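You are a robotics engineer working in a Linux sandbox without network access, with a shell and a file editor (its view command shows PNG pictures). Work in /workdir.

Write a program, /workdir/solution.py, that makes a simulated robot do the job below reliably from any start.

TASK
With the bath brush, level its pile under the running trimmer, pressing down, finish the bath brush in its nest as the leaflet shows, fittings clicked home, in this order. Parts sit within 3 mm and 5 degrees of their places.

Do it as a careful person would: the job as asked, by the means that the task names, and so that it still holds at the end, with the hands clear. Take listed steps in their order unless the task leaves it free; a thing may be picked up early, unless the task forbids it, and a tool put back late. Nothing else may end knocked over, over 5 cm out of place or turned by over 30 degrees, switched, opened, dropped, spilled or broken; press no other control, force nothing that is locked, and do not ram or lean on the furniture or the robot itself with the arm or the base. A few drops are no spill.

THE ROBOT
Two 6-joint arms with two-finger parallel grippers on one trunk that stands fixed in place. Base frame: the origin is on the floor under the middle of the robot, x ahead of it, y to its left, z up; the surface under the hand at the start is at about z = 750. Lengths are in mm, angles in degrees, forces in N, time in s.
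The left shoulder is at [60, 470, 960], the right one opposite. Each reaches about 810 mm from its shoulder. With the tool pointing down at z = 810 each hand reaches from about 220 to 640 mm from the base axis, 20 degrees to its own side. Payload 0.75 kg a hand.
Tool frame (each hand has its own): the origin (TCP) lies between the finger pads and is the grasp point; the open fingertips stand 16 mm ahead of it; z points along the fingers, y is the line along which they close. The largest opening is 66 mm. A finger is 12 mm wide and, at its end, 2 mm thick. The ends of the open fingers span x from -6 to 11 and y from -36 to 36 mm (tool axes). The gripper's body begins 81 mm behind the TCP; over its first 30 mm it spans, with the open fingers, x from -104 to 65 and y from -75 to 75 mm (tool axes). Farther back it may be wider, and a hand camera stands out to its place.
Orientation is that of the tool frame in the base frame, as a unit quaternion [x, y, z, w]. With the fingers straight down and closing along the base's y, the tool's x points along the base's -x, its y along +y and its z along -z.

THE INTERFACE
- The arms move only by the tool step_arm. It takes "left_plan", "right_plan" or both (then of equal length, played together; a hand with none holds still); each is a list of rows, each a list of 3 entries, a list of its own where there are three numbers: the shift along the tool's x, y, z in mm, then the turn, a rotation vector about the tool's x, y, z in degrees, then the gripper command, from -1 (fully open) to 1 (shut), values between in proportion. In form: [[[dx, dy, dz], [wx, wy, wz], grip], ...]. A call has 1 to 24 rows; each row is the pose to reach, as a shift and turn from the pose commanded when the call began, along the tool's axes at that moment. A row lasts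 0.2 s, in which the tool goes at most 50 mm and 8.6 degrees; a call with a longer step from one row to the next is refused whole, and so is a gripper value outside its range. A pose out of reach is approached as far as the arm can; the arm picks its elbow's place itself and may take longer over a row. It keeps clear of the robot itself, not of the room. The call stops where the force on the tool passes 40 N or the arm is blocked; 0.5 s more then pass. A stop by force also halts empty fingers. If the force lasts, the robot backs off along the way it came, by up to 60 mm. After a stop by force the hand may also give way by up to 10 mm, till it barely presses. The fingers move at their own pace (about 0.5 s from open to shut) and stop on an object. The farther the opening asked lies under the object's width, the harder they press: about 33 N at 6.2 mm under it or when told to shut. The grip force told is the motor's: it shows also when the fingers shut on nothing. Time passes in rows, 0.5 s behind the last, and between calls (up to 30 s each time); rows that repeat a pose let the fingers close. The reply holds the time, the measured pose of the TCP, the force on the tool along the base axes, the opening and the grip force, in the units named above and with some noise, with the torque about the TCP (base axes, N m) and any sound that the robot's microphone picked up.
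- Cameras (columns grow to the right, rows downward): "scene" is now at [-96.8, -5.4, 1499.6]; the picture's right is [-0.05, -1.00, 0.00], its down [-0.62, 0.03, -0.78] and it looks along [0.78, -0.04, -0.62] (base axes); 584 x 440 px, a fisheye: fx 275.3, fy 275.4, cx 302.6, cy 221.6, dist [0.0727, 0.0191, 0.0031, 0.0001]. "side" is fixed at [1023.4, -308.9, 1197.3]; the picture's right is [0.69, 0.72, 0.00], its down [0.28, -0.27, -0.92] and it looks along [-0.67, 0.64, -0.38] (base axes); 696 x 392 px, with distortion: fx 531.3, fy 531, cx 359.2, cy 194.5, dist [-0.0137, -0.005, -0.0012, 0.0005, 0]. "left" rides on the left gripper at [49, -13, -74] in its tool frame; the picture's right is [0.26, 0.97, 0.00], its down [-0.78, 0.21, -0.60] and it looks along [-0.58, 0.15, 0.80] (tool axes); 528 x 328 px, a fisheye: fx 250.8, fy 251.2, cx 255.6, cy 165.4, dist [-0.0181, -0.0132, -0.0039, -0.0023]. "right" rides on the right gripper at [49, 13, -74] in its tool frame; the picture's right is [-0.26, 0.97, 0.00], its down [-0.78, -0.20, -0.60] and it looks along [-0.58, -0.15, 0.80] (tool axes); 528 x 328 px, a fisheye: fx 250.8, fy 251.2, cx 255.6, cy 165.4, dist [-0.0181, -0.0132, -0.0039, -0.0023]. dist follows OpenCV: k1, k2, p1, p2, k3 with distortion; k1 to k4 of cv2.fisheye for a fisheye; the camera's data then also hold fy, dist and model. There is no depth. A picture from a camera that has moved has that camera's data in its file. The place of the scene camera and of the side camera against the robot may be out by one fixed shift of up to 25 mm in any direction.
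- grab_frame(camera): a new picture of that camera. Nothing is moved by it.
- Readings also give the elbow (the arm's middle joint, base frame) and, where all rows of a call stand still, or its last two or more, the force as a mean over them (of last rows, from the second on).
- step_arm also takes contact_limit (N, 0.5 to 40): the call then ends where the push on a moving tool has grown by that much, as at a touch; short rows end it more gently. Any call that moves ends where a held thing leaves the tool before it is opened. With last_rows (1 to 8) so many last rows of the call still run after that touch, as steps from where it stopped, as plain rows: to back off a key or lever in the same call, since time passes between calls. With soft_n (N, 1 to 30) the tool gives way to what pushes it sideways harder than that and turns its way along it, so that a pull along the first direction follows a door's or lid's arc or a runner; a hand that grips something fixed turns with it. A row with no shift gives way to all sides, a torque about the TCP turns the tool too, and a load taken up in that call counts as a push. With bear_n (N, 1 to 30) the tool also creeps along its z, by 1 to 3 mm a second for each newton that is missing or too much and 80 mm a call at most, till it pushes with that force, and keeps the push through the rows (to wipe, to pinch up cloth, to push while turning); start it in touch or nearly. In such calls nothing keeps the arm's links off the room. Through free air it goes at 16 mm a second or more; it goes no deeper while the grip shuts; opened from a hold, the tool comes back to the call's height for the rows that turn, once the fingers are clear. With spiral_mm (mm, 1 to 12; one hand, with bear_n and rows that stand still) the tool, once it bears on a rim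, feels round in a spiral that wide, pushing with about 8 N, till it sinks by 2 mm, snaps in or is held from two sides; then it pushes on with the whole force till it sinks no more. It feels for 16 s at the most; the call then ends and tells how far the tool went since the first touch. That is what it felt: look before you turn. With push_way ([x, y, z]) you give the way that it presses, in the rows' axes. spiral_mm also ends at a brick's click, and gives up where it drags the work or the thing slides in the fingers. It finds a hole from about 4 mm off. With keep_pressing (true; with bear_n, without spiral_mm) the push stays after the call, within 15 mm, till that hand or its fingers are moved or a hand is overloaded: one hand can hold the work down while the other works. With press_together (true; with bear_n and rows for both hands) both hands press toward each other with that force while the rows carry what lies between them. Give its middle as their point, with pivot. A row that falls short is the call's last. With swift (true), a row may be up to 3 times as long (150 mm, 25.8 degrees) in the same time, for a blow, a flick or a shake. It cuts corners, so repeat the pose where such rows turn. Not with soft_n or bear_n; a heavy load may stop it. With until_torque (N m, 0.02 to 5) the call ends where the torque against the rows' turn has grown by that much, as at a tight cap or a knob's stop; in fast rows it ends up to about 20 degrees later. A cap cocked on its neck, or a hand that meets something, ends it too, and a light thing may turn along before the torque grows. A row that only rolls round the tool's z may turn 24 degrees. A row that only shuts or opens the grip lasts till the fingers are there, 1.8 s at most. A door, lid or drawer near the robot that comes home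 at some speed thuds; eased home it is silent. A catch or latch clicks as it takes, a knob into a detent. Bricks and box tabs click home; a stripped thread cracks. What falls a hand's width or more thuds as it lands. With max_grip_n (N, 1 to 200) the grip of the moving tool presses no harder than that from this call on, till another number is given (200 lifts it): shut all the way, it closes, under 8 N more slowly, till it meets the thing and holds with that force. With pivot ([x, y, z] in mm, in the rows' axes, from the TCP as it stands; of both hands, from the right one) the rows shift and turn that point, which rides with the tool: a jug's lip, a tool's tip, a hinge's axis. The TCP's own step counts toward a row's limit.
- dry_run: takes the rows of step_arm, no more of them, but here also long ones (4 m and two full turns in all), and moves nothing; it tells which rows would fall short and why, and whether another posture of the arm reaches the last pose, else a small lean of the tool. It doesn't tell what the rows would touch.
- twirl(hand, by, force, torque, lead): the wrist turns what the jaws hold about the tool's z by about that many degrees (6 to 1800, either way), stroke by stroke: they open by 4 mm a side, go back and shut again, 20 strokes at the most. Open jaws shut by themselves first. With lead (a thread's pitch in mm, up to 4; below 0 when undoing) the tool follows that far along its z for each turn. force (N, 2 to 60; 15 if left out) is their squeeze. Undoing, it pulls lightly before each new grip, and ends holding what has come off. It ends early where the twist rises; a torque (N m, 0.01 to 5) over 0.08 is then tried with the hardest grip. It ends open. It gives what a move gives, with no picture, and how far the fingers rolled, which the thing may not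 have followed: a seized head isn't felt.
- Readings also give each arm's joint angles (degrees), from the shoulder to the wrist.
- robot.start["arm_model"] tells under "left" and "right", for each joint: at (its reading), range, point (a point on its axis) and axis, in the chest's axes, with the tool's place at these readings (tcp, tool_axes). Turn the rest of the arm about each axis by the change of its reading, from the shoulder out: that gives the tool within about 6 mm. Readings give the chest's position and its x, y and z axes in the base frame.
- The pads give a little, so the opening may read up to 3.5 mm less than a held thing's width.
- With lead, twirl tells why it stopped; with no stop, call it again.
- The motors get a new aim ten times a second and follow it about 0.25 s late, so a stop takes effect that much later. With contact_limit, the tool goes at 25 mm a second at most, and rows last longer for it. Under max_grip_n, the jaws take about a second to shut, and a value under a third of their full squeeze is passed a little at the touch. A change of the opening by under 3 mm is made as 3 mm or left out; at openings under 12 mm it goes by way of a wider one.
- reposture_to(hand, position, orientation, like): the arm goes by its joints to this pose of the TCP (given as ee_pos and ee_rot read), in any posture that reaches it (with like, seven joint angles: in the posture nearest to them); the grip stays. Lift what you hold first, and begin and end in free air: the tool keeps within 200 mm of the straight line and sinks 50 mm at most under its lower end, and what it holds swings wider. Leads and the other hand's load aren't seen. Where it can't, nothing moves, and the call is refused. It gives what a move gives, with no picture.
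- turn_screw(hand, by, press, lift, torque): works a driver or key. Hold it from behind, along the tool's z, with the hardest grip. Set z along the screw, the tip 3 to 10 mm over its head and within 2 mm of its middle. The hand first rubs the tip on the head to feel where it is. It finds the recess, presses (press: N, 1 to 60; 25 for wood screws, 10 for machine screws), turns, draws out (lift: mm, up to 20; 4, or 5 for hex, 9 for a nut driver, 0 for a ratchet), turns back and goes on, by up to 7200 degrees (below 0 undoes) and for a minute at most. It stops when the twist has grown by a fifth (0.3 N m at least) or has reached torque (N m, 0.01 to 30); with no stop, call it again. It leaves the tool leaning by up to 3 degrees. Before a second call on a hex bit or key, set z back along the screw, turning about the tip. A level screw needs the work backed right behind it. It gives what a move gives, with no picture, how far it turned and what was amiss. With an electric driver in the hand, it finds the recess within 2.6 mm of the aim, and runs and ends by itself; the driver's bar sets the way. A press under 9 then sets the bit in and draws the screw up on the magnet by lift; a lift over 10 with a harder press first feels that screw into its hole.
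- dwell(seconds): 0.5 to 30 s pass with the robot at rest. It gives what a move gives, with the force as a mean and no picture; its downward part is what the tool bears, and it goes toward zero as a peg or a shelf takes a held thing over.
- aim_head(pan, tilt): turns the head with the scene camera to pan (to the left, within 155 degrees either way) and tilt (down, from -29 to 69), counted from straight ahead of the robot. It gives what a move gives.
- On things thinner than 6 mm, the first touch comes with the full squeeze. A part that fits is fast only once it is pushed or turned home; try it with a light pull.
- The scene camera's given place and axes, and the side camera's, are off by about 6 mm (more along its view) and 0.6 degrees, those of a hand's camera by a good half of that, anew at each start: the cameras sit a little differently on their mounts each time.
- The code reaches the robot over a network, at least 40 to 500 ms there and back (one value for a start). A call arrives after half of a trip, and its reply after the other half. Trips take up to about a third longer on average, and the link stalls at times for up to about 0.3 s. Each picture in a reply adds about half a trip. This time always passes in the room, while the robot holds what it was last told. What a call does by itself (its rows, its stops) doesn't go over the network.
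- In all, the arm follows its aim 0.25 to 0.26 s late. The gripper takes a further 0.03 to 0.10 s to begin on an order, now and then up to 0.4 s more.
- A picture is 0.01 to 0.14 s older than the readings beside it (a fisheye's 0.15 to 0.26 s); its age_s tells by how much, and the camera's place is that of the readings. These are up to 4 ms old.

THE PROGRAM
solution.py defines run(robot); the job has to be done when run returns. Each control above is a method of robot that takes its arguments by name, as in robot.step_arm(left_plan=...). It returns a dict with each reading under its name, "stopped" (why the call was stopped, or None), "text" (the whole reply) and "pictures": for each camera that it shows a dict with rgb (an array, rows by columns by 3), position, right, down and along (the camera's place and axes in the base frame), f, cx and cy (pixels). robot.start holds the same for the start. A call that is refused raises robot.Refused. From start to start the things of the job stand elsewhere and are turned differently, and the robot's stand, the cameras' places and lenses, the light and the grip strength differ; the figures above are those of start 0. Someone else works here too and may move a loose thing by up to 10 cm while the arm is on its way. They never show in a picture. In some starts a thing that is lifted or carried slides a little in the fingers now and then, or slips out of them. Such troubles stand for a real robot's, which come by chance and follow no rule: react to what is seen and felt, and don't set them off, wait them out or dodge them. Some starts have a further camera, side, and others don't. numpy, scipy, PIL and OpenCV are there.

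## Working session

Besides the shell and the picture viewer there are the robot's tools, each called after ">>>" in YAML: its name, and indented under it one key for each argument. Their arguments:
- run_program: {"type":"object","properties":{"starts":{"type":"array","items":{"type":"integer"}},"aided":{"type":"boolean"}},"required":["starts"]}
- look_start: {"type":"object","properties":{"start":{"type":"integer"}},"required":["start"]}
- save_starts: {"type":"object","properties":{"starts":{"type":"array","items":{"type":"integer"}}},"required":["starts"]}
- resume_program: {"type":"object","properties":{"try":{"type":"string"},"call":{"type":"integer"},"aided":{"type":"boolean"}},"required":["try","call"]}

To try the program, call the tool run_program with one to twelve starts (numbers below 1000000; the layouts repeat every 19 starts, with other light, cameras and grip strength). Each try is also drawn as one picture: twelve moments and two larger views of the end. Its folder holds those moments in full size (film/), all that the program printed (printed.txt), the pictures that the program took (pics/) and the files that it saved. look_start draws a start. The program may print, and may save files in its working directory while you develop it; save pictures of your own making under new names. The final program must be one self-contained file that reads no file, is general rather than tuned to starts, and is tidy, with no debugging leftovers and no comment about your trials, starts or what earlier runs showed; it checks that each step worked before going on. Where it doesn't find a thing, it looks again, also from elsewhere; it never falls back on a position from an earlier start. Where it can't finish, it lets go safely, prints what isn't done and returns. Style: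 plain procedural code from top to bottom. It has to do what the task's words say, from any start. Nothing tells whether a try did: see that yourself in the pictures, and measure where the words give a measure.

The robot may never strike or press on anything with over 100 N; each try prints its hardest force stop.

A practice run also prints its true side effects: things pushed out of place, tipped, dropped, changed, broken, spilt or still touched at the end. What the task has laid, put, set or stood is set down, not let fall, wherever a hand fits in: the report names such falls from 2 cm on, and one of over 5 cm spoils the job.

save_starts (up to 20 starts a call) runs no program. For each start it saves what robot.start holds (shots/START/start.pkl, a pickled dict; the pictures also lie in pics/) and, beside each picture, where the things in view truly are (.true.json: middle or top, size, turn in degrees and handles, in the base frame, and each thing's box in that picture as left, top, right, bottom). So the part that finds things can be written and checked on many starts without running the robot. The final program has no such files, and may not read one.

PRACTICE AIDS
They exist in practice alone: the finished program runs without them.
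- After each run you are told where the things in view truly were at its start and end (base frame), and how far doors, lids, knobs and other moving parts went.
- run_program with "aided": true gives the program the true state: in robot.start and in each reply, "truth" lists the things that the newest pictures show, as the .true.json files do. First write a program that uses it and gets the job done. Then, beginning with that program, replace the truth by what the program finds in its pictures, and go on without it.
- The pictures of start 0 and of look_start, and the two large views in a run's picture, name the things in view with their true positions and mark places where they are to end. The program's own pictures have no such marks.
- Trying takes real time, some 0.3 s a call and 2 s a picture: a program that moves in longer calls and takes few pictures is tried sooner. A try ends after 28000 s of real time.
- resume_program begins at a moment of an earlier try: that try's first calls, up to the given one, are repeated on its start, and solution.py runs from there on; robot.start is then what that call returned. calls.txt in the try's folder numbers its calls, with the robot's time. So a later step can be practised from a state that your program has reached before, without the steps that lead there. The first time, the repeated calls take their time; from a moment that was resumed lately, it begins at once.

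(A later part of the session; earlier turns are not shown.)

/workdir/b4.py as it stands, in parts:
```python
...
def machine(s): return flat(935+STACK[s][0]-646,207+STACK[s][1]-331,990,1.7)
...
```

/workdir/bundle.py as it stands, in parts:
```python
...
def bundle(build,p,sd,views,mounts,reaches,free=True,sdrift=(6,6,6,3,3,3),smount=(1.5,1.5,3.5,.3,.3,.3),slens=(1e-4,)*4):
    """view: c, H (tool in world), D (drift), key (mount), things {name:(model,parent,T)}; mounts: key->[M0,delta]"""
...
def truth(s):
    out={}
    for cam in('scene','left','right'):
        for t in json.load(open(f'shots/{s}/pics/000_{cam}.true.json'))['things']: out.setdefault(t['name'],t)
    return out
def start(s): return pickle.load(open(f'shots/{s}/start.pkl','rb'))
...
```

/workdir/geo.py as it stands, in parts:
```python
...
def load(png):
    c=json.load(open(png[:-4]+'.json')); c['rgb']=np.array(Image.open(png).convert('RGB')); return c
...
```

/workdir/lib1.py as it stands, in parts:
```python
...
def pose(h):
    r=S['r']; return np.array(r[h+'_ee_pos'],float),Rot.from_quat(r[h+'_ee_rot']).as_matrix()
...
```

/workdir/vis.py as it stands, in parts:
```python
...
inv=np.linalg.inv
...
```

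View /workdir/v/a.png

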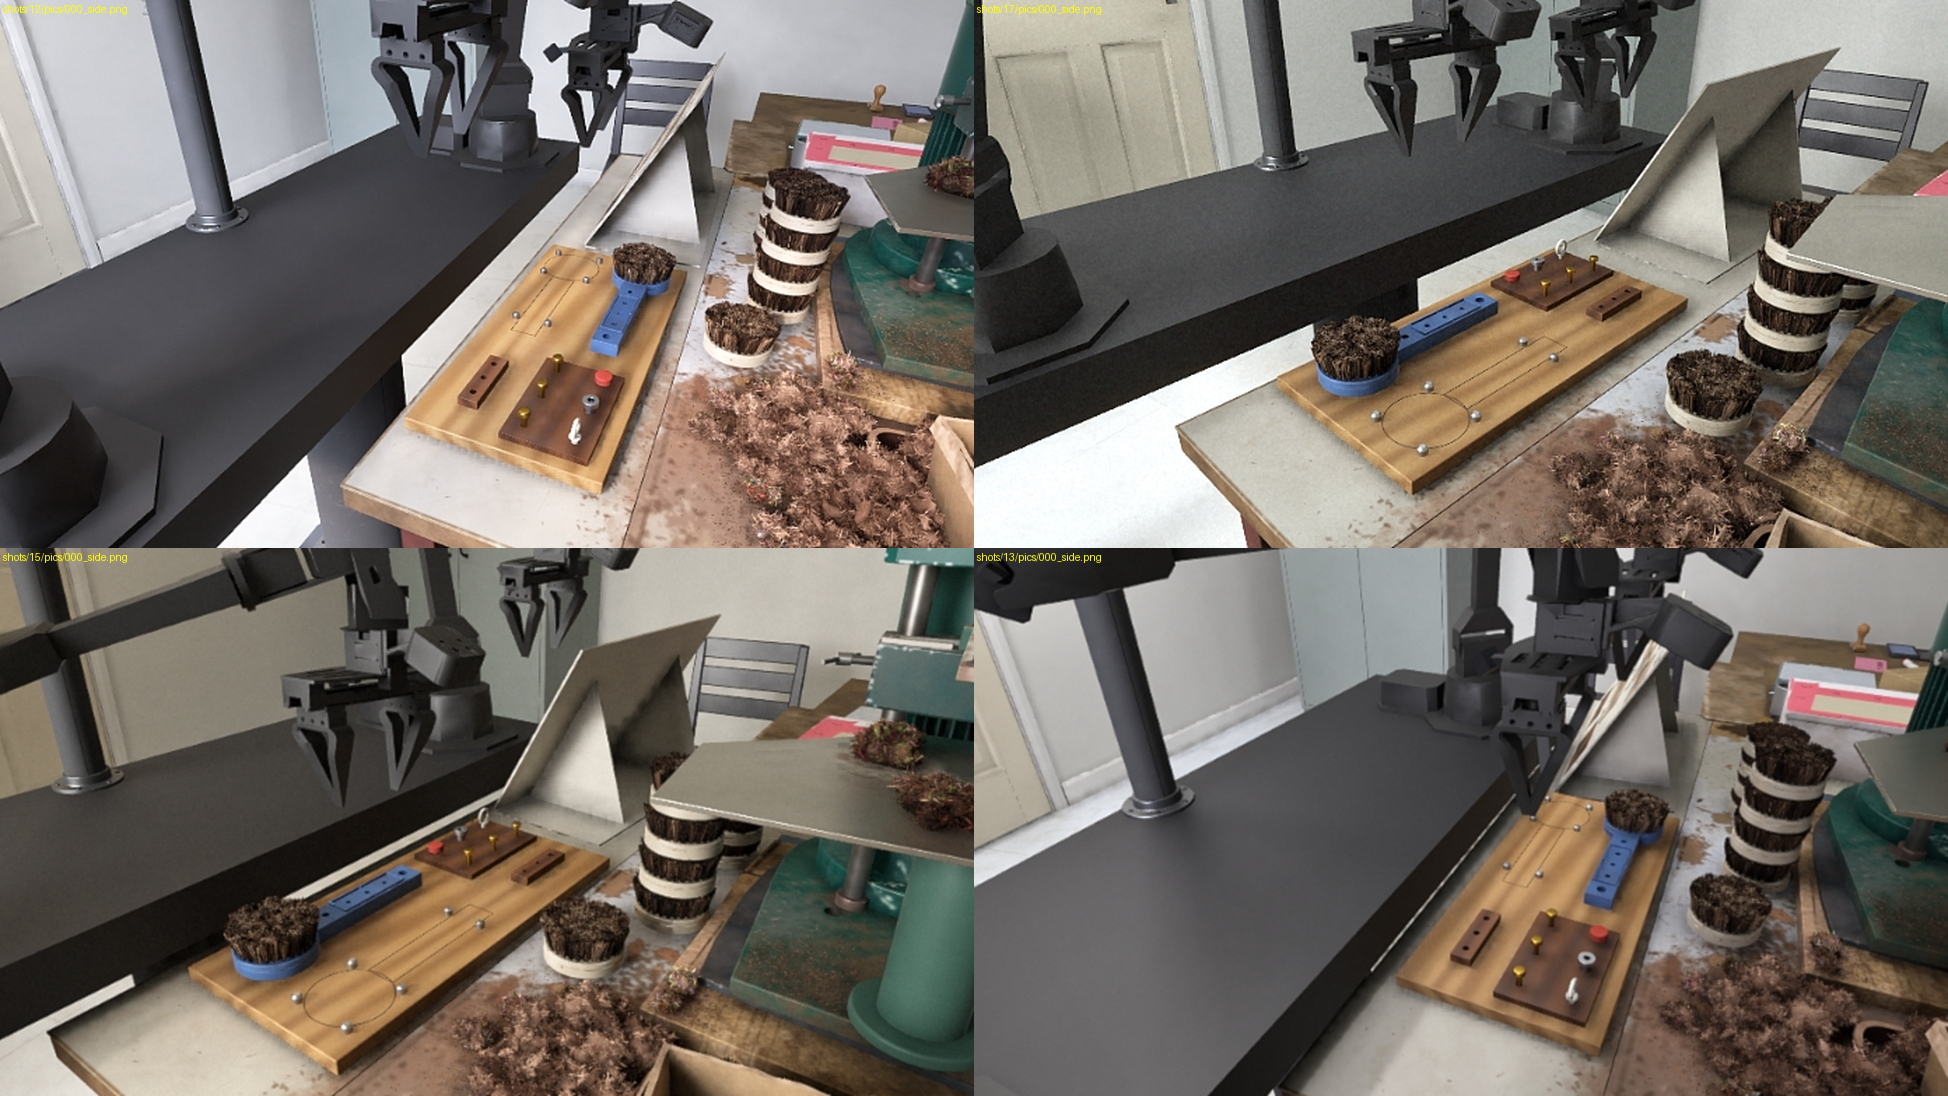

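```bash
cd /workdir
python - <<'E'
import pickle,numpy as np
p=pickle.load(open('keep/p4.pkl','rb')); print({k:round(float(v),2) for k,v in p.items()})
r=pickle.load(open('shots/0/start.pkl','rb'))
print({k:v for k,v in r['pictures']['left'].items() if k!='rgb'}); print(r.keys()); print(r['left_ee_rot'])
for s in range(19):
    r=pickle.load(open(f'shots/{s}/start.pkl','rb')); print(s,r['left_ee_pos'],r['right_ee_pos'],r['head pan, tilt'])
E
cat t2.py; head -20 runs/010_start0/calls.txt | cut -c1-200; grep -h -A1 -B1 "repost\|aim_head" runs/003_start0/calls.txt | cut -c1-150 | head -30
```

```text
{'fx1': 7.43, 'fx0': -2.7, 'fz': 11.82, 'fy': -0.03, 'ft': -1.62, 'fbx': 17.81, 'fbo': 22.35, 'fbi': 5.45, 'fcx': -26.27, 'fci': 6.31, 'bx': 229.02, 'by': 108.93, 'tx0': 74.65, 'tx1': 214.47, 'ty0': -4.78, 'ty1': 89.88, 'tz': 8.1, 'nx': -165.11, 'ny': -54.81, 'nr': 41.73, 'nw': 16.68, 'ne': 194.59, 'nz': 0.39, 'pa': 33.84, 'pb': 33.66, 'pr': 3.58, 'pz': 6.87, 'pc': 165.62, 'pd': 22.61, 'Bx': -164.5, 'By': 52.44, 'Bw': -0.04, 'hw': 16.69, 'hz': 17.9, 'he': 195.09, 'hr': 41.59, 'hh': 20.0, 'h0': 64.04, 'h1': 96.79, 'h2': 124.3, 'h3': 151.71, 'h4': 181.55, 'r0': 3.81, 'r1': 2.97, 'r4': 5.45, 'hp': 17.44, 'Gx': 144.64, 'Gy': -54.75, 'gl': 41.62, 'gw': 12.04, 'gz': 10.94, 'gs': 27.53, 'gr': 3.25, 'g0': 0.29, 'rr': 5.49, 'rz': 27.38, 'ru': 22.75, 'rs': 3.12, 'qr': 9.65, 'qz': 19.46, 'qu': 11.69, 'er': 8.91, 'ez': 22.29, 'eu': 17.35, 'es': 5.63, 'eb': 3.08, 'lr': 8.78, 'lt': 2.22, 'lz': 24.52, 'lc': 5.85, 'lu': 13.94, 'll': 16.0, 'ls': 3.51, 'X0': 145.0, 'Y0': 15.0, 'rt': 5.71, 'et': 9.13, 'ax': -231.77, 'ay': -107.01, 'Bx_': -245.79, 'By_': 35.49, 'cx': -135.6, 'cy': 132.22, 'dx': 146.42, 'dy': 133.69, 'ex': 143.11, 'ey': -83.15, 'th': 4.85, 'd0': -69.36, 'd1': 82.69, 'dr': 19.84, 'dX':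 0.0, 'dZ': 54.0, 'ox': -34.23, 'o0': -84.03, 'o1': 84.08, 'oz': 76.33, 'px0': -65.77, 'px1': 22.69, 'py0': -103.4, 'py1': 85.9, 'pz0': 104.51, 'pz1': 111.67, 'kx': -131.7, 'ky0': 126.15, 'ky1': 202.96, 'kz0': 27.81, 'kz1': 84.96, 'cX': -109.49, 'cY': 177.34, 'cr': 10.55, 'mx': -12.36, 'my': 318.3, 'mr': 90.15, 'mz0': 20.65, 'mz1': 153.13, 'sx': -28.73, 'sy': 6.03, 'sr': 38.4, 'wx': 9.31, 'wy': 177.8, 'wz': 242.82, 'wr': 66.23, 'kX': 162.61, 'kY': 13.63, 'kZ': 218.01, 'kr': 15.34, 'ux': -128.8, 'uy0': 145.52, 'uy1': 212.46, 'uz0': 146.52, 'uz1': 167.67, 'mr2': 84.61, 'tX': -285.0, 'tY': 132.5, 'tr': 42.0}
{'position': array([ 287.6,  275.9, 1088.5]), 'right': array([-0.2544,  0.967 ,  0.0156]), 'down': array([0.7855, 0.1972, 0.5868]), 'along': array([ 0.5643,  0.1615, -0.8097]), 'f': 250.8, 'cx': 255.6, 'cy': 165.4, 'fy': 251.2, 'dist': array([-0.0181, -0.0132, -0.0039, -0.0023]), 'model': 'fisheye', 'age_s': 0.208}
dict_keys(['stopped', 'text', 'clock', 'left_ee_pos', 'left_ee_rot', 'left_ft_force', 'left_moment', 'left_width', 'left_finger_force', 'left_joint angles', 'left_elbow', 'right_ee_pos', 'right_ee_rot', 'right_ft_force', 'right_moment', 'right_width', 'right_finger_force', 'right_joint angles', 'right_elbow', 'chest position', 'chest axes', 'head pan, tilt', 'pictures', 'arm_model'])
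[0.001, 1.0, 0.006, -0.008]
0 [335.5, 289.5, 1013.4] [346.4, -56.7, 960.6] [-2.8, 38.4]
1 [310.6, 170.5, 1075.0] [329.3, -126.3, 1017.7] [36.8, 44.4]
2 [338.2, 103.8, 1027.7] [304.9, -179.7, 1065.8] [12.6, 68.8]
3 [371.4, 191.1, 985.8] [393.7, -198.6, 982.2] [37.0, 68.8]
4 [364.4, 203.5, 1010.3] [342.4, -82.3, 1011.6] [17.7, 67.9]
5 [344.1, 76.8, 1015.8] [406.1, -372.0, 1073.8] [-3.5, 61.9]
6 [317.5, 156.2, 1062.9] [317.8, -154.6, 1019.6] [-22.6, 39.7]
7 [276.0, 87.6, 1066.8] [310.0, -169.9, 1080.0] [-16.8, 59.5]
8 [332.9, 119.6, 1041.4] [355.8, -218.9, 1057.4] [-23.5, 52.6]
9 [337.2, 248.5, 1047.7] [343.2, -76.8, 1021.2] [14.1, 42.0]
10 [339.6, 97.3, 999.1] [342.1, -240.3, 1021.3] [26.2, 68.8]
11 [429.9, 237.9, 993.5] [270.8, -102.1, 1075.4] [36.3, 68.8]
12 [340.9, 92.6, 1021.4] [297.1, -192.7, 1088.1] [-22.0, 40.6]
13 [351.4, 227.2, 1034.6] [342.9, -79.3, 1022.9] [41.0, 68.8]
14 [348.4, 55.1, 1016.7] [443.8, -394.3, 1043.0] [4.1, 50.1]
15 [295.6, 369.7, 1024.6] [350.5, 10.6, 960.3] [23.6, 68.8]
16 [260.9, 126.7, 1078.9] [322.8, -142.5, 1055.7] [32.7, 47.1]
17 [325.2, 138.7, 1013.3] [326.7, -133.8, 1013.1] [-14.9, 57.5]
18 [337.2, 248.4, 1066.9] [279.1, -71.1, 1060.3] [-11.1, 31.5]
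from b1 import *
from kin import fk,ik
p,views,mounts=pickle.load(open('/tmp/b3.pkl','rb'))
def FK(h,q): return frame(*fk(h,q))
def jac(h,q): return np.array([gap(inv(FK(h,q))@FK(h,q+e*.01))*100 for e in np.eye(6)]).T
for h in('left','right'):
    V=[v for v in views if v['key']==(9,h)]; Q=[ik(h,v['H'][:3,3],v['H'][:3,:3]) for v in V]
    V=[v for v,q in zip(V,Q) if q is not None]; Q=[q for q in Q if q is not None]
    J=np.array([np.c_[jac(h,q),np.vstack([v['H'][:3,:3].T,np.zeros((3,3))]),np.eye(6)[:,:3]] for q,v in zip(Q,V)]); Y=np.array([gap(inv(v['D'])) for v in V]); w=np.array([1,1,1,3,3,3.])
    for sd in([2]*6+[.01]*6,[2]*6+[5]*3+[.01]*3,[2]*6+[5]*6):
        A=(J*w[:,None]).reshape(-1,12); x=np.linalg.solve(A.T@A+np.diag(1/np.array(sd)**2.),A.T@(Y*w).ravel()); R=Y-J@x
        print(h,x,R.std(0))
    for q,r in zip(Q,R): print(q.round(),r)
X=[]
for v in views:
    if 'png' not in v['tag']:
        h=v['key'][1]; X.append(np.linalg.solve(jac(h,ik(h,v['H'][:3,3],v['H'][:3,:3])),gap(inv(v['D']))))
print(np.mean(X,0),np.std(X,0)); print(np.corrcoef(np.array(X).T))
1 1.5 s reposture_to
2 2.5 s step_arm
3 3.5 s step_arm
4 4.6 s step_arm
5 5.6 s step_arm
6 6.6 s step_arm
7 7.6 s step_arm
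8 8.7 s step_arm
9 9.7 s step_arm
10 10.7 s step_arm
11 11.7 s step_arm
12 12.7 s step_arm
13 13.8 s step_arm
14 14.8 s step_arm
15 15.8 s step_arm
16 16.8 s step_arm
17 17.9 s step_arm
18 18.9 s step_arm
19 19.9 s step_arm
20 20.9 s step_arm
```

```bash
mkdir -p /workdir/src && cd /workdir/src && cat > p1_shapes.py <<'E'
"""Level the pile of a bath brush under the trimmer, then finish the brush in its nest.

Wire models of the things are fitted to the edges in the pictures. One Kalman filter holds
their poses together with the errors of the arms and cameras. The arms are moved by their
joints, with sag, friction and the wanted push added to each command.
Lengths are in mm, angles in degrees and forces in N; a pose is a 4 x 4 matrix.
"""
import cv2
import numpy as np
from numpy.linalg import inv, norm
from scipy.spatial import ConvexHull
from scipy.spatial.transform import Rotation as Rot

RAD = np.pi / 180
HANDS = ('left', 'right')
SIDE = {'left': -1.0, 'right': 1.0}
BENCH_Z, BOARD_Z, TRIMMER_Z = 750.0, 766.0, 990.0
S = {}  # all that is known during a run


class Trouble(Exception):
    """A step cannot be done."""


# ---------------------------------------------------------------- poses

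def frame(p=(0, 0, 0), R=np.eye(3)):
    p = np.asarray(p, float)
    T = np.zeros(np.broadcast_shapes(p.shape[:-1], R.shape[:-2]) + (4, 4))
    T[..., :3, :3], T[..., :3, 3], T[..., 3, 3] = R, p, 1
    return T


def turn(axes, *angles):
    angles = np.stack(np.broadcast_arrays(*angles), -1).astype(float)
    R = Rot.from_euler(axes, angles.reshape(-1, len(axes)), degrees=True).as_matrix()
    return frame(R=R.reshape(angles.shape[:-1] + (3, 3)))


def flat(x=0.0, y=0.0, z=0.0, yaw=0.0):
    return frame(np.stack(np.broadcast_arrays(x, y, z), -1)) @ turn('Z', yaw)


def up(dz):
    return flat(z=dz)


def nudge(d):
    return frame(d[:3], Rot.from_rotvec(d[3:] * RAD).as_matrix())


def gap(T):
    return np.r_[T[:3, 3], Rot.from_matrix(T[:3, :3]).as_rotvec() / RAD]


def put(T, P):
    return np.asarray(P, float) @ T[:3, :3].T + T[:3, 3]


def heading(v):
    return np.arctan2(v[1], v[0]) / RAD


def lean(T):
    return np.arccos(np.clip(T[..., 2, 2], -1, 1)) / RAD


def adjoint(T):
    """Takes a small motion in the axes of T to the axes that T is given in."""
    A = np.zeros((6, 6))
    A[:3, :3] = A[3:, 3:] = T[:3, :3]
    A[:3, 3:] = np.cross(T[:3, 3], T[:3, :3].T).T * RAD
    return A


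# ---------------------------------------------------------------- shapes

def ring(r, z, x=0.0, y=0.0, n=32):
    a = np.arange(n) * 2 * np.pi / n
    return np.c_[x + r * np.cos(a), y + r * np.sin(a), np.full(n, float(z))]


def rect(x0, x1, y0, y1, z):
    return np.array([[x0, y0, z], [x1, y0, z], [x1, y1, z], [x0, y1, z]], float)


def solid(tone, *points):
    """A convex body. Its outline is sought in that tone; with no tone it only hides others."""
    v = np.vstack(points).astype(float)
    hull = ConvexHull(v)
    edges, faces = [], []
    for f, (corners, neighbours) in enumerate(zip(hull.simplices, hull.neighbors)):
        for k, g in enumerate(neighbours):
            if g > f and hull.equations[f, :3] @ hull.equations[g, :3] < 0.99999:
                edges.append(np.delete(corners, k))
                faces.append(hull.equations[[f, g]])
    planes = np.unique(hull.equations.round(4), axis=0)
    return dict(tone=tone, v=v, e=np.array(edges), faces=np.array(faces), planes=planes)


def box(tone, x0, x1, y0, y1, z0, z1):
    return solid(tone, rect(x0, x1, y0, y1, z0), rect(x0, x1, y0, y1, z1))


def post(tone, r, z0, z1, x=0.0, y=0.0, n=32):
    return solid(tone, ring(r, z0, x, y, n), ring(r, z1, x, y, n))


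def mark(tone, v, closed=True):
    """A line or the rim of a hole on a face."""
    i = np.arange(len(v) if closed else len(v) - 1)
    return dict(tone=tone, v=v, e=np.c_[i, (i + 1) % len(v)])


def finger(side):
    blade = [[7.4, 0, 11.8], [-2.7, 0, 11.8], [7.4, 1, 11.8], [-2.7, 1, 11.8],
             [17.8, 5.5, -39], [17.8, 22.4, -39], [-26.3, 6.3, -56], [-26.3, 20, -56]]
    knuckle = [ring(8.6, y, 17, -55, 12)[:, [0, 2, 1]] for y in (5, 26)]
    knuckle.append([[16, 4, -35], [16, 20, -35], [-8, 4, -40], [-28, 5, -54], [-28, 26, -54]])
    mirror = np.array([1, side, 1])
    return [solid('dark', mirror * blade), solid(None, mirror * np.vstack(knuckle)),
            box(None, -19, 19.5, 5 * side, 26 * side, -85, -55)]


NEST = flat(-165.1, -54.8)
HEAD_R, HANDLE_END, HANDLE_TOP = 41.7, 195.5, 18.0
PAD_X, GRIP_X, RIVET_PITCH, EYELET_X = 64.0, 124.3, 27.5, 181.6
TABLE = np.array([[-231.8, -107, 0], [-245.8, 35.5, 0], [-135.6, 132.2, 0], [146, 133.7, 0], [143, -83, 0]])
CARD = np.array([[0, -208, 4], [0, 208, 4], [151, 208, 264], [151, -208, 264]])

# What the things look like. The origin of a loose part is the middle of its foot (the brush:
# of its head), that of the board lies in its top, that of the trimmer on its table under the drum.
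LOOKS = {
    'finger -': finger(-1),
    'finger +': finger(1),
    'board': [box('wood', -229, 229, -109, 109, -16, 0), box('dark', 74.7, 214.5, -4.8, 89.9, 0, 8),
              mark('line', put(NEST, ring(41.7, 0.4, n=64))),
              mark('line', put(NEST, rect(38, 194.6, -16.7, 16.7, 0.4)), closed=False)]
             + [post('grey', 3.6, 0, 7, *put(NEST, (x, side * y, 0))[:2])
                for x, y in ((-33.8, 33.7), (33.8, 33.7), (165.6, 22.6)) for side in (-1, 1)],
    'brush': [box('blue', 38, 195.1, -16.7, 16.7, 0, HANDLE_TOP), post('blue', 41.6, 0, 18),
              solid(None, ring(38, 16), ring(47, 46)),
              mark('dark', ring(3.8, HANDLE_TOP, PAD_X)), mark('dark', ring(5.45, HANDLE_TOP, EYELET_X))]
             + [mark('dark', ring(3.0, HANDLE_TOP, GRIP_X + k * RIVET_PITCH)) for k in (-1, 0, 1)],
    'grip': [box('brown', -41.6, 41.6, -12, 12, 0, 11)]
            + [mark('dark', ring(3.25, 11, k * RIVET_PITCH)) for k in (-1, 0, 1)],
    'rivet': [post('brass', 5.7, 22.8, 27.6), post('any', 3.0, 0, 22.8), mark('brass', ring(5.7, 27.6))],
    'pad': [post('red', 9.7, 11.7, 19.5), post('red', 3.5, 0, 11.7)],
    'eyelet': [post('any', 9, 17.3, 22.4), post('any', 5.3, 0, 17.3),
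               mark('dark', ring(3.1, 22.4)), mark('grey', ring(9.05, 22.4))],
    'loop': [solid('light', *[ring(8.8 + 2.2 * np.cos(a), 2.2 * np.sin(a), 0, 24.5)[:, [0, 2, 1]]
                              for a in np.linspace(-np.pi / 2, np.pi / 2, 7)]),
             post('light', 5.85, 14, 16), post('light', 3, 0, 14)],
    'trimmer': [solid('any', TABLE, TABLE - (0, 0, 5)),
                solid('dark', *[ring(20, y, 0, 54)[:, [0, 2, 1]] for y in (-70, 80)]),
                box('dark', -34, 25, -84, 84, 76, 104.5), box('light', -65.8, 23, -105, 88, 104.5, 111.7),
                box('any', -131.7, 130, 126.2, 203, 27.8, 85), post('red', 10.6, -185, 146.5, -109.5, 177.3),
                box('green', -128.8, 130, 145.5, 212.5, 146.5, 167.7), post('green', 36, -186, -6, -28.7, 4),
                post('green', 90, 20.7, 153, -12.4, 318.3), post('dark', 84.6, -120, 20.7, -12.4, 318.3),
                solid('green', *[ring(r, z, 9.3, 177.8) for r, z in ((62, 237), (66, 243), (62, 249))]),
                solid('dark', *[ring(15.3, x, 13.6, 218)[:, [2, 0, 1]] for x in (159, 167)]),
                post(None, 44, -240, -56, -285, 132.5)],
    'leaflet': [solid('light', CARD, CARD + (2, 0, -1))],
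}

# What the arms have to keep clear of. The stacks of brushes stand at the trimmer's foot.
BULK = {
    'room': [box(None, -900, 2000, -2000, 2000, 0, BENCH_Z), box(None, -400, 175, -700, 700, 0, 836),
             box(None, -200, -20, -90, 90, 0, 1600)]
            + [post(None, 85, 0, 1000, 60, y, 8) for y in (-470, 470)],
    'board': [box(None, -230, 230, -110, 110, -40, 0), box(None, 75, 215, -5, 90, -20, 8)],
    'leaflet': [solid(None, CARD, CARD * (1.15, 1, 0))],
    'trimmer': [solid(None, TABLE, TABLE - (0, 0, 12)), box(None, -66, 30, -110, 130, 80, 115),
                box(None, -131, 130, 126, 205, 28, 250), box(None, -172, -131, 132, 186, 54, 70),
                post(None, 13, -240, 28, -105, 176, 8), post(None, 98, -240, 160, -12, 318, 8),
                post(None, 48, -240, -56, -285, 132.5, 8), post(None, 48, -240, -104, -289, 318, 8),
                post(None, 48, -240, -194, -335, 8, 8), box(None, -235, 200, -420, 420, -240, -150)],
    'brush': [post(None, 48, 0, 46, n=8), box(None, 0, 196, -17, 17, 0, HANDLE_TOP)],
    'grip': [box(None, -42, 42, -12, 12, 0, 11)],
    'rivet': [post(None, 6, 0, 28, n=8)],
    'pad': [post(None, 10, 0, 20, n=8)],
    'eyelet': [post(None, 9, 0, 23, n=8)],
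    'loop': [box(None, -11, 11, -5, 5, 0, 36)],
}

# Where the parts are first looked for, in the axes of the board.
LAID_OUT = {'brush': (-164.5, 52.4), 'grip': (144.8, -54.8), 'rivet 1': (95, 15), 'rivet 2': (145, 15),
            'rivet 3': (195, 15), 'pad': (95, 70), 'eyelet': (145, 70), 'loop': (195, 70)}


def kind(name):
    return name[-8:] if 'finger' in name else name.split()[0]


E
cat > p2_see.py <<'E'
# ---------------------------------------------------------------- edges in a picture

TONES = {'any': (0, 0, 0), 'line': (0, 0, 0), 'dark': (-.5, -.5, -.5), 'light': (.3, .5, .7),
         'blue': (-1, 0, 1), 'wood': (1, 0, -1), 'brown': (0, -1, -.6), 'red': (1, -1, 0),
         'brass': (0, 1, -1), 'green': (-1.5, 1.5, 0), 'grey': (-1, 0, 1.3)}


def bend(pic, t):
    k, t2 = pic['dist'], np.minimum(t * t, 1.8)
    return 1 + t2 * (k[0] + t2 * (k[1] + t2 * (k[2] + t2 * k[3])))


def project(pic, X):
    """Pixels of points given in the axes of a fisheye camera."""
    r = np.hypot(X[..., 0], X[..., 1]) + 1e-9
    t = np.minimum(np.arctan2(r, X[..., 2]), 1.35)
    d = t * bend(pic, t) / r
    return np.stack([pic['f'] * X[..., 0] * d + pic['cx'], pic['fy'] * X[..., 1] * d + pic['cy']], -1)


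def on_level(pic, uv, z):
    """Where the rays of pixels meet the level z."""
    x, y = (uv[..., 0] - pic['cx']) / pic['f'], (uv[..., 1] - pic['cy']) / pic['fy']
    t = d = np.hypot(x, y) + 1e-9
    for _ in range(10):
        t = d / bend(pic, t)
    T = world(pic['camera'])
    ray = np.stack([x / d * np.sin(t), y / d * np.sin(t), np.cos(t)], -1) @ T[:3, :3].T
    return T[:3, 3] + ray * (z - T[2, 3]) / np.minimum(ray[..., 2:], -1e-3)


def hidden(part, eye, P):
    normals = part['planes'][:, :3]
    a, b = normals @ eye + part['planes'][:, 3] + 0.15, (P - eye) @ normals.T
    t = -a / np.where(b == 0, 1e-9, b)
    return np.where(b < 0, t, 0).max(1) < np.where(b >= 0, t, 1).min(1, initial=1)


def contour(pic, part, T):
    """Points 4 pixels apart on the contour of a part, with their pixels and outward normals."""
    v, e, eye = put(T, part['v']), part['e'], inv(T)[:, 3]
    if 'faces' in part:
        front = part['faces'] @ eye > 0
        e = e[front[:, 0] != front[:, 1]]
    t = np.linspace(0, 1, 17)[:, None]
    fine = v[e[:, 0], None] * (1 - t) + v[e[:, 1], None] * t
    fine /= norm(fine, axis=2, keepdims=True)
    arc = np.r_[0, np.cumsum(norm(np.diff(fine, axis=1), axis=2))] * pic['f']
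    t, i = np.modf(np.interp(np.arange(2, arc[-1], 4), arc, np.arange(len(arc)) / 16))
    a, b = v[e[i.astype(int)].T]
    X = a + (b - a) * t[:, None]
    uv = project(pic, X)
    n = (project(pic, X + (b - a) * 1e-3) - uv)[:, ::-1] * (1, -1)
    inward = project(pic, X + (v.mean(0) - X) * 1e-3) - uv
    n *= np.where((inward * n).sum(1) > 0, -1, 1)[:, None] / (norm(n, axis=1)[:, None] + 1e-12)
    return X, uv, n


def outline(pic, names):
    """The points of the named things' contours that should show in the picture."""
    back = inv(world(pic['camera']))
    poses = {name: back @ world(name) for name in S['shown']}
    rows = []
    for name in names:
        for part in LOOKS[kind(name)]:
            if part['tone']:
                X, uv, n = contour(pic, part, poses[name])
                rows.append((X, uv, n) + tuple(np.full(len(X), a) for a in (name, part['tone'], len(rows))))
    o = dict(zip(('X', 'uv', 'n', 'name', 'tone', 'part'), map(np.concatenate, zip(*rows))))
    size = np.array(pic['rgb'].shape[1::-1])
    ok = (o['X'][:, 2] > 0.58 * norm(o['X'], axis=1)) & ((o['uv'] > 4) & (o['uv'] < size - 5)).all(1)
    for name, T in poses.items():
        T = inv(T)
        P = put(T, o['X'])
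        for part in LOOKS[kind(name)]:
            if 'planes' in part:
                ok[ok] = ~hidden(part, T[:3, 3], P[ok])
    return {key: value[ok] for key, value in o.items()}


def edges(pic, o, reach):
    """For each point of an outline: how far out the best edge lies (pixels), and how clear it is."""
    s = np.arange(-reach - 2, reach + 2.01, 0.5)
    profile = 0
    for k in (-1.5, 0, 1.5):
        m = np.float32((o['uv'] + o['n'][:, ::-1] * (k, -k))[:, None] + s[:, None] * o['n'][:, None])
        profile = profile + cv2.remap(pic['smooth'], m, None, cv2.INTER_LINEAR, borderMode=cv2.BORDER_REPLICATE) / 3
    fall, s = profile[:, 2:-6] - profile[:, 6:-2], s[5:-5]
    sig = (fall * np.array([TONES[tone] for tone in o['tone']])[:, None]).sum(2)
    plain, line = o['tone'] == 'any', o['tone'] == 'line'
    sig[plain] = norm(fall[plain], axis=2)
    light = profile[line].sum(2)
    sig[line] = np.minimum(light[:, :-8], light[:, 8:]) - light[:, 4:-4]
    sig /= profile.mean((1, 2))[:, None] + 30
    a, b, c = sig[:, :-2], sig[:, 1:-1], sig[:, 2:]
    merit = np.sqrt(np.maximum(b, 0)) * ((b >= a) & (b > c)) * np.exp(-0.5 * (s / reach) ** 2)
    best = np.arange(len(merit)), merit.argmax(1)
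    a, b, c = a[best], b[best], c[best]
    off = s[best[1]] + 0.25 * np.clip((a - c) / np.minimum(a - 2 * b + c, -1e-9), -1, 1)
    return off, np.clip((b - 0.04) / 0.10, 0, 1) * (merit[best] > 0)


def nearness(pic, tone):
    """Half-size maps for 12 directions: how near an edge of that tone lies."""
    if tone not in pic:
        img = cv2.GaussianBlur(pic['smooth'], (0, 0), 0.7)
        level = cv2.blur(img.mean(2), (9, 9)) + 30
        g = img.mean(2) if tone in ('any', 'line') else img @ np.float32(TONES[tone])
        gx, gy, xx, xy, yy = (cv2.Sobel(g, -1, *order) / level for order in ((1, 0), (0, 1), (2, 0), (1, 1), (0, 2)))
        maps = []
        for u, v, _ in ring(1, 0, n=12).tolist():
            m = -gx * u - gy * v
            if tone == 'line':
                m = 2 * (xx * u * u + 2 * xy * u * v + yy * v * v) - abs(m)
            else:
                m = (abs(m) if tone == 'any' else m) - abs(gx * v - gy * u)
            m = cv2.dilate(np.clip((m - 0.08) / 0.2, 0, 1), np.ones((5, 5)))[::2, ::2]
            m = cv2.GaussianBlur(m, (0, 0), 1.3) - 0.6 * cv2.blur(m, (17, 17))
            maps.append(np.pad(m[1:-1, 1:-1], 1))
        pic[tone] = np.array(maps)
    return pic[tone]


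def search(pic, o, T, spread, n=1000):
    """The motion (in the axes T, drawn with that covariance) that lays an outline best on the edges."""
    rng = S['rng']
    some = rng.permutation(len(o['X']))[:150]
    tones, tone = np.unique(o['tone'][some], return_inverse=True)
    maps = np.array([nearness(pic, t) for t in tones])
    way = np.round(heading(o['n'][some].T) / 30).astype(int) % 12
    P, root = put(inv(T), o['X'][some]), np.linalg.cholesky(spread)
    draws = np.vstack([np.zeros(6), rng.normal(size=(2 * n, 6))])
    for k in range(6):
        d = draws @ root.T
        R = T[:3, :3] @ Rot.from_rotvec(d[:, 3:] * RAD).as_matrix()
        X = np.float32(P @ R.transpose(0, 2, 1) + put(T, d[:, :3])[:, None])
        uv = np.clip(project(pic, X) / 2 + 0.5, 0, np.array(maps.shape[:1:-1]) - 1).astype(int)
        merit = maps[tone, way, uv[..., 1], uv[..., 0]].mean(1) - 0.003 * (draws ** 2).sum(1)
        best = draws[np.argsort(-merit)[:40]]
        draws = np.vstack([best, rng.choice(best, n) + rng.normal(size=(n, 6)) * 0.5 * 0.62 ** k])
    return root @ best[0]


# ---------------------------------------------------------------- what is where

def place(name, parent, T, sd=(0,) * 6):
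    """Enter a pose in the filter, or start it afresh: T in its parent's axes, unsure by sd in its own."""
    if name in S['nodes']:
        at = S['nodes'][name]['at']
    else:
        at = slice(len(S['x']), len(S['x']) + 6)
        S['x'], S['cov'] = np.pad(S['x'], (0, 6)), np.pad(S['cov'], (0, 6))
    S['nodes'][name] = dict(parent=parent, T=T, at=at)
    S['x'][at] = S['cov'][at] = S['cov'][:, at] = 0
    doubt(name, sd)
    if kind(name) in LOOKS and name not in S['shown']:
        S['shown'].append(name)


def doubt(name, sd, keep=1.0):
    at = S['nodes'][name]['at']
    S['x'][at] *= keep
    S['cov'][at] *= keep
    S['cov'][:, at] *= keep
    S['cov'][at, at] += np.diag(np.square(sd))


def belief():
    return {key: S[key].copy() for key in ('nodes', 'x', 'cov', 'shown')}


def restore(kept):
    S.update({key: value.copy() for key, value in kept.items()})


def local(name):
    node = S['nodes'][name]
    x = S['x'][node['at']]
    if name.endswith('joints'):
        return arm(kind(name), S['q'][kind(name)] + x)
    return node['T'] @ nudge(x)


def world(name):
    return np.eye(4) if name == 'room' else world(S['nodes'][name]['parent']) @ local(name)


def between(a, b):
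    return inv(world(a)) @ world(b)


def rides_on(name, other):
    return name == other or name != 'room' and rides_on(S['nodes'][name]['parent'], other)


def twists(name):
    """How the pose moves, in the room's axes, with each entry of the filter's state."""
    if name == 'room':
        return np.zeros((6, len(S['x'])))
    node = S['nodes'][name]
    J, A = twists(node['parent']), adjoint(world(name))
    if name.endswith('joints'):
        A = A @ jacobian(kind(name), S['q'][kind(name)] + S['x'][node['at']])
    J[:, node['at']] = A
    return J


def align(pic, name, n=1000):
    """Lay a thing, with all that rides on it, roughly on the picture."""
    o = outline(pic, [other for other in S['shown'] if rides_on(other, name)])
    if len(o['X']) >= 8:
        J = adjoint(inv(world(name))) @ (twists(name) - twists(pic['camera']))
        spread = J @ S['cov'] @ J.T + 1e-6 * np.eye(6)
        d = search(pic, o, between(pic['camera'], name), spread, n)
        S['x'] += S['cov'] @ J.T @ np.linalg.solve(spread, d)


def fit(pic, names=None, rough=None, n=1000):
    """Update the filter from a picture. Tells for each thing what share of its outline was found."""
    names, prior, cov = names or S['shown'], S['x'].copy(), S['cov']
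    if rough:
        align(pic, rough, n)
    for reach in (8, 6, 4, 3, 2, 2) if rough else (6, 4, 3, 2, 2):
        o = outline(pic, names)
        if len(o['X']) < 8:
            S['x'] = prior
            return dict.fromkeys(names, 0.0)
        off, clear = edges(pic, o, reach)
        g = np.stack([((project(pic, o['X'] + e / 100) - o['uv']) * o['n']).sum(1) * 100 for e in np.eye(3)], 1)
        G = np.c_[g, np.cross(o['X'], g) * RAD] @ adjoint(inv(world(pic['camera'])))
        weight = clear / (1 + (off / (0.3 * reach)) ** 2) / max(1, reach / 3) ** 2
        weight /= 1 + np.bincount(o['part'])[o['part']] / 25
        A, b, eye = np.zeros_like(cov), 0, twists(pic['camera'])
        for name in np.unique(o['name']):
            m, J = o['name'] == name, twists(name) - eye
            A += J.T @ (G[m].T * weight[m] @ G[m]) @ J
            b = b + J.T @ (G[m].T * weight[m] @ off[m])
        after = np.linalg.solve(np.eye(len(cov)) + cov @ A, cov)
        S['x'] = prior + after @ (b + A @ (S['x'] - prior))
    S['cov'] = (after + after.T) / 2
    found = clear * (abs(off) < 1.3)
    return {name: found[o['name'] == name].sum() / max(8, (o['name'] == name).sum()) for name in names}


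def camera_pose(pic):
    axes = np.array([pic['right'], pic['down'], pic['along']], float).T
    return frame(pic['position'], Rot.from_matrix(axes).as_matrix())


def picture(camera):
    pic = dict(S['robot'].grab_frame(camera=camera)['pictures'][camera], camera=camera + ' camera')
    pic['dist'] = [float(k) for k in pic['dist']]
    pic['smooth'] = cv2.GaussianBlur(np.float32(pic['rgb']), (0, 0), 0.7)
    if camera in HANDS:
        note_pose(camera, camera_pose(pic) @ inv(S['nodes'][pic['camera']]['T']), S['q'][camera])
    else:
        S['nodes'][pic['camera']]['T'] = camera_pose(pic)
    return pic


def patches(pic, colour, z):
    """The largest patches of a colour, as poses on the level z with x along their length."""
    img = pic['smooth']
    bright = img[img.sum(2) > np.percentile(img.sum(2), 75)]
    r, g, b = (img / np.median(bright, axis=0)).transpose(2, 0, 1)
    mask = {'wood': (r > 1.9 * b) & (g > 0.6 * r) & (r > 0.45), 'blue': (b > 1.35 * r + 0.03) & (b > 1.15 * g),
            'green': (g > 1.3 * r + 0.02) & (g > 0.95 * b)}[colour]
    _, label, stats, _ = cv2.connectedComponentsWithStats(
        cv2.morphologyEx(np.uint8(mask), cv2.MORPH_OPEN, np.ones((3, 3))))
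    poses = []
    for k in 1 + np.argsort(-stats[1:, cv2.CC_STAT_AREA])[:4]:
        P = on_level(pic, np.argwhere(label == k)[:, ::-1], z)
        middle, (length, width), yaw = cv2.minAreaRect(np.float32(P[:, :2]))
        poses.append(flat(*middle, z, yaw + 90 * (width > length)))
    return poses


def seek(pic, name, guesses, sd, enough, parent='room', n=1000):
    """Try a thing at several poses and keep the one that fits best. Tells how well."""
    before, best, best_share = belief(), None, -1
    for T in guesses:
        place(name, parent, inv(world(parent)) @ T, sd)
        share = fit(pic, [name], name, n)[name]
        if share > best_share:
            best, best_share = belief(), share
        restore(before)
        if share > enough:
            break
    restore(best or before)
    return best_share


E
cat > p3_move.py <<'E'
# ---------------------------------------------------------------- the arms

UPPER, FORE, WRIST, KINK = 305.85, 300.0, 199.7, 11.23
LOW = np.array([-170, -95, 22, -165, 7, -170.0])
HIGH = np.array([170, 70, 165, 165, 122, 170.0])
STIFF = np.array([43, 265, 227, 10.6, 37, 10.4]) * 1000 * RAD  # N mm for each degree off the command
STICK = np.array([0.31, 0.45, 0.5, 0.13, 0.1, 0.25])  # degrees that friction holds a joint back
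TIP = 13.0  # the fingertips, ahead of the TCP


def arm(h, q):
    """The tool in the axes of the shoulder, for one set of joint angles or many."""
    q, s = np.moveaxis(q, -1, 0), SIDE[h]
    return (turn('ZY', s * q[0], q[1] + KINK) @ frame((0, 0, UPPER)) @ turn('Y', q[2] - KINK) @ frame((0, 0, FORE))
            @ turn('ZYZ', s * q[3], q[4], s * q[5]) @ frame((0, 0, WRIST)))


def jacobian(h, q):
    return np.array([gap(T) for T in inv(arm(h, q)) @ arm(h, q + np.eye(6) / 100)]).T * 100


def misreading(h):
    return S['x'][S['nodes'][h + ' joints']['at']]


def hand_at(h, q):
    """Where the hand truly is when its joints read q."""
    return world(h + ' shoulder') @ arm(h, q + misreading(h)) @ between(h + ' joints', h)


def joints_for(h, T):
    """What the joints have to read for the hand to be truly at T (one pose or many)."""
    T = inv(world(h + ' shoulder')) @ T @ between(h, h + ' joints')
    x, y, z = np.moveaxis(T[..., :3, 3] - WRIST * T[..., :3, 2], -1, 0)
    d = np.clip(np.sqrt(x * x + y * y + z * z), 10, UPPER + FORE - 1e-3)
    waist, slope = heading((x, y)), heading((z, np.hypot(x, y)))
    u = np.arccos((UPPER ** 2 + d * d - FORE ** 2) / (2 * UPPER * d)) / RAD
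    f = np.arccos((FORE ** 2 + d * d - UPPER ** 2) / (2 * FORE * d)) / RAD
    M, s = inv(turn('ZY', waist, slope + f)) @ T, SIDE[h]
    q = [s * waist, slope - u - KINK, u + f + KINK, s * heading((M[..., 0, 2], M[..., 1, 2])),
         lean(M), s * heading((-M[..., 2, 0], M[..., 2, 1]))]
    return np.stack(q, -1) - misreading(h)


def strain(q):
    """By how many degrees the joints lie outside their working range."""
    return (np.maximum(LOW - q, 0) + np.maximum(q - HIGH, 0)).sum(-1)


def sag(h, q):
    """How far the weight of the arm bends each joint."""
    upper, fore = np.sin((q[1] + KINK) * RAD), np.sin((q[1] + q[2]) * RAD)
    return np.array([0, 0.85 * upper + 0.2 * fore, 0.12 * fore, 0, 0, 0]) + give(h, q, (0, 0, -3), (-15, 0, -90))


def give(h, q, force, point):
    """How far the joints yield to a force (room axes) at a point of the tool."""
    f = arm(h, q + misreading(h))[:3, :3].T @ force
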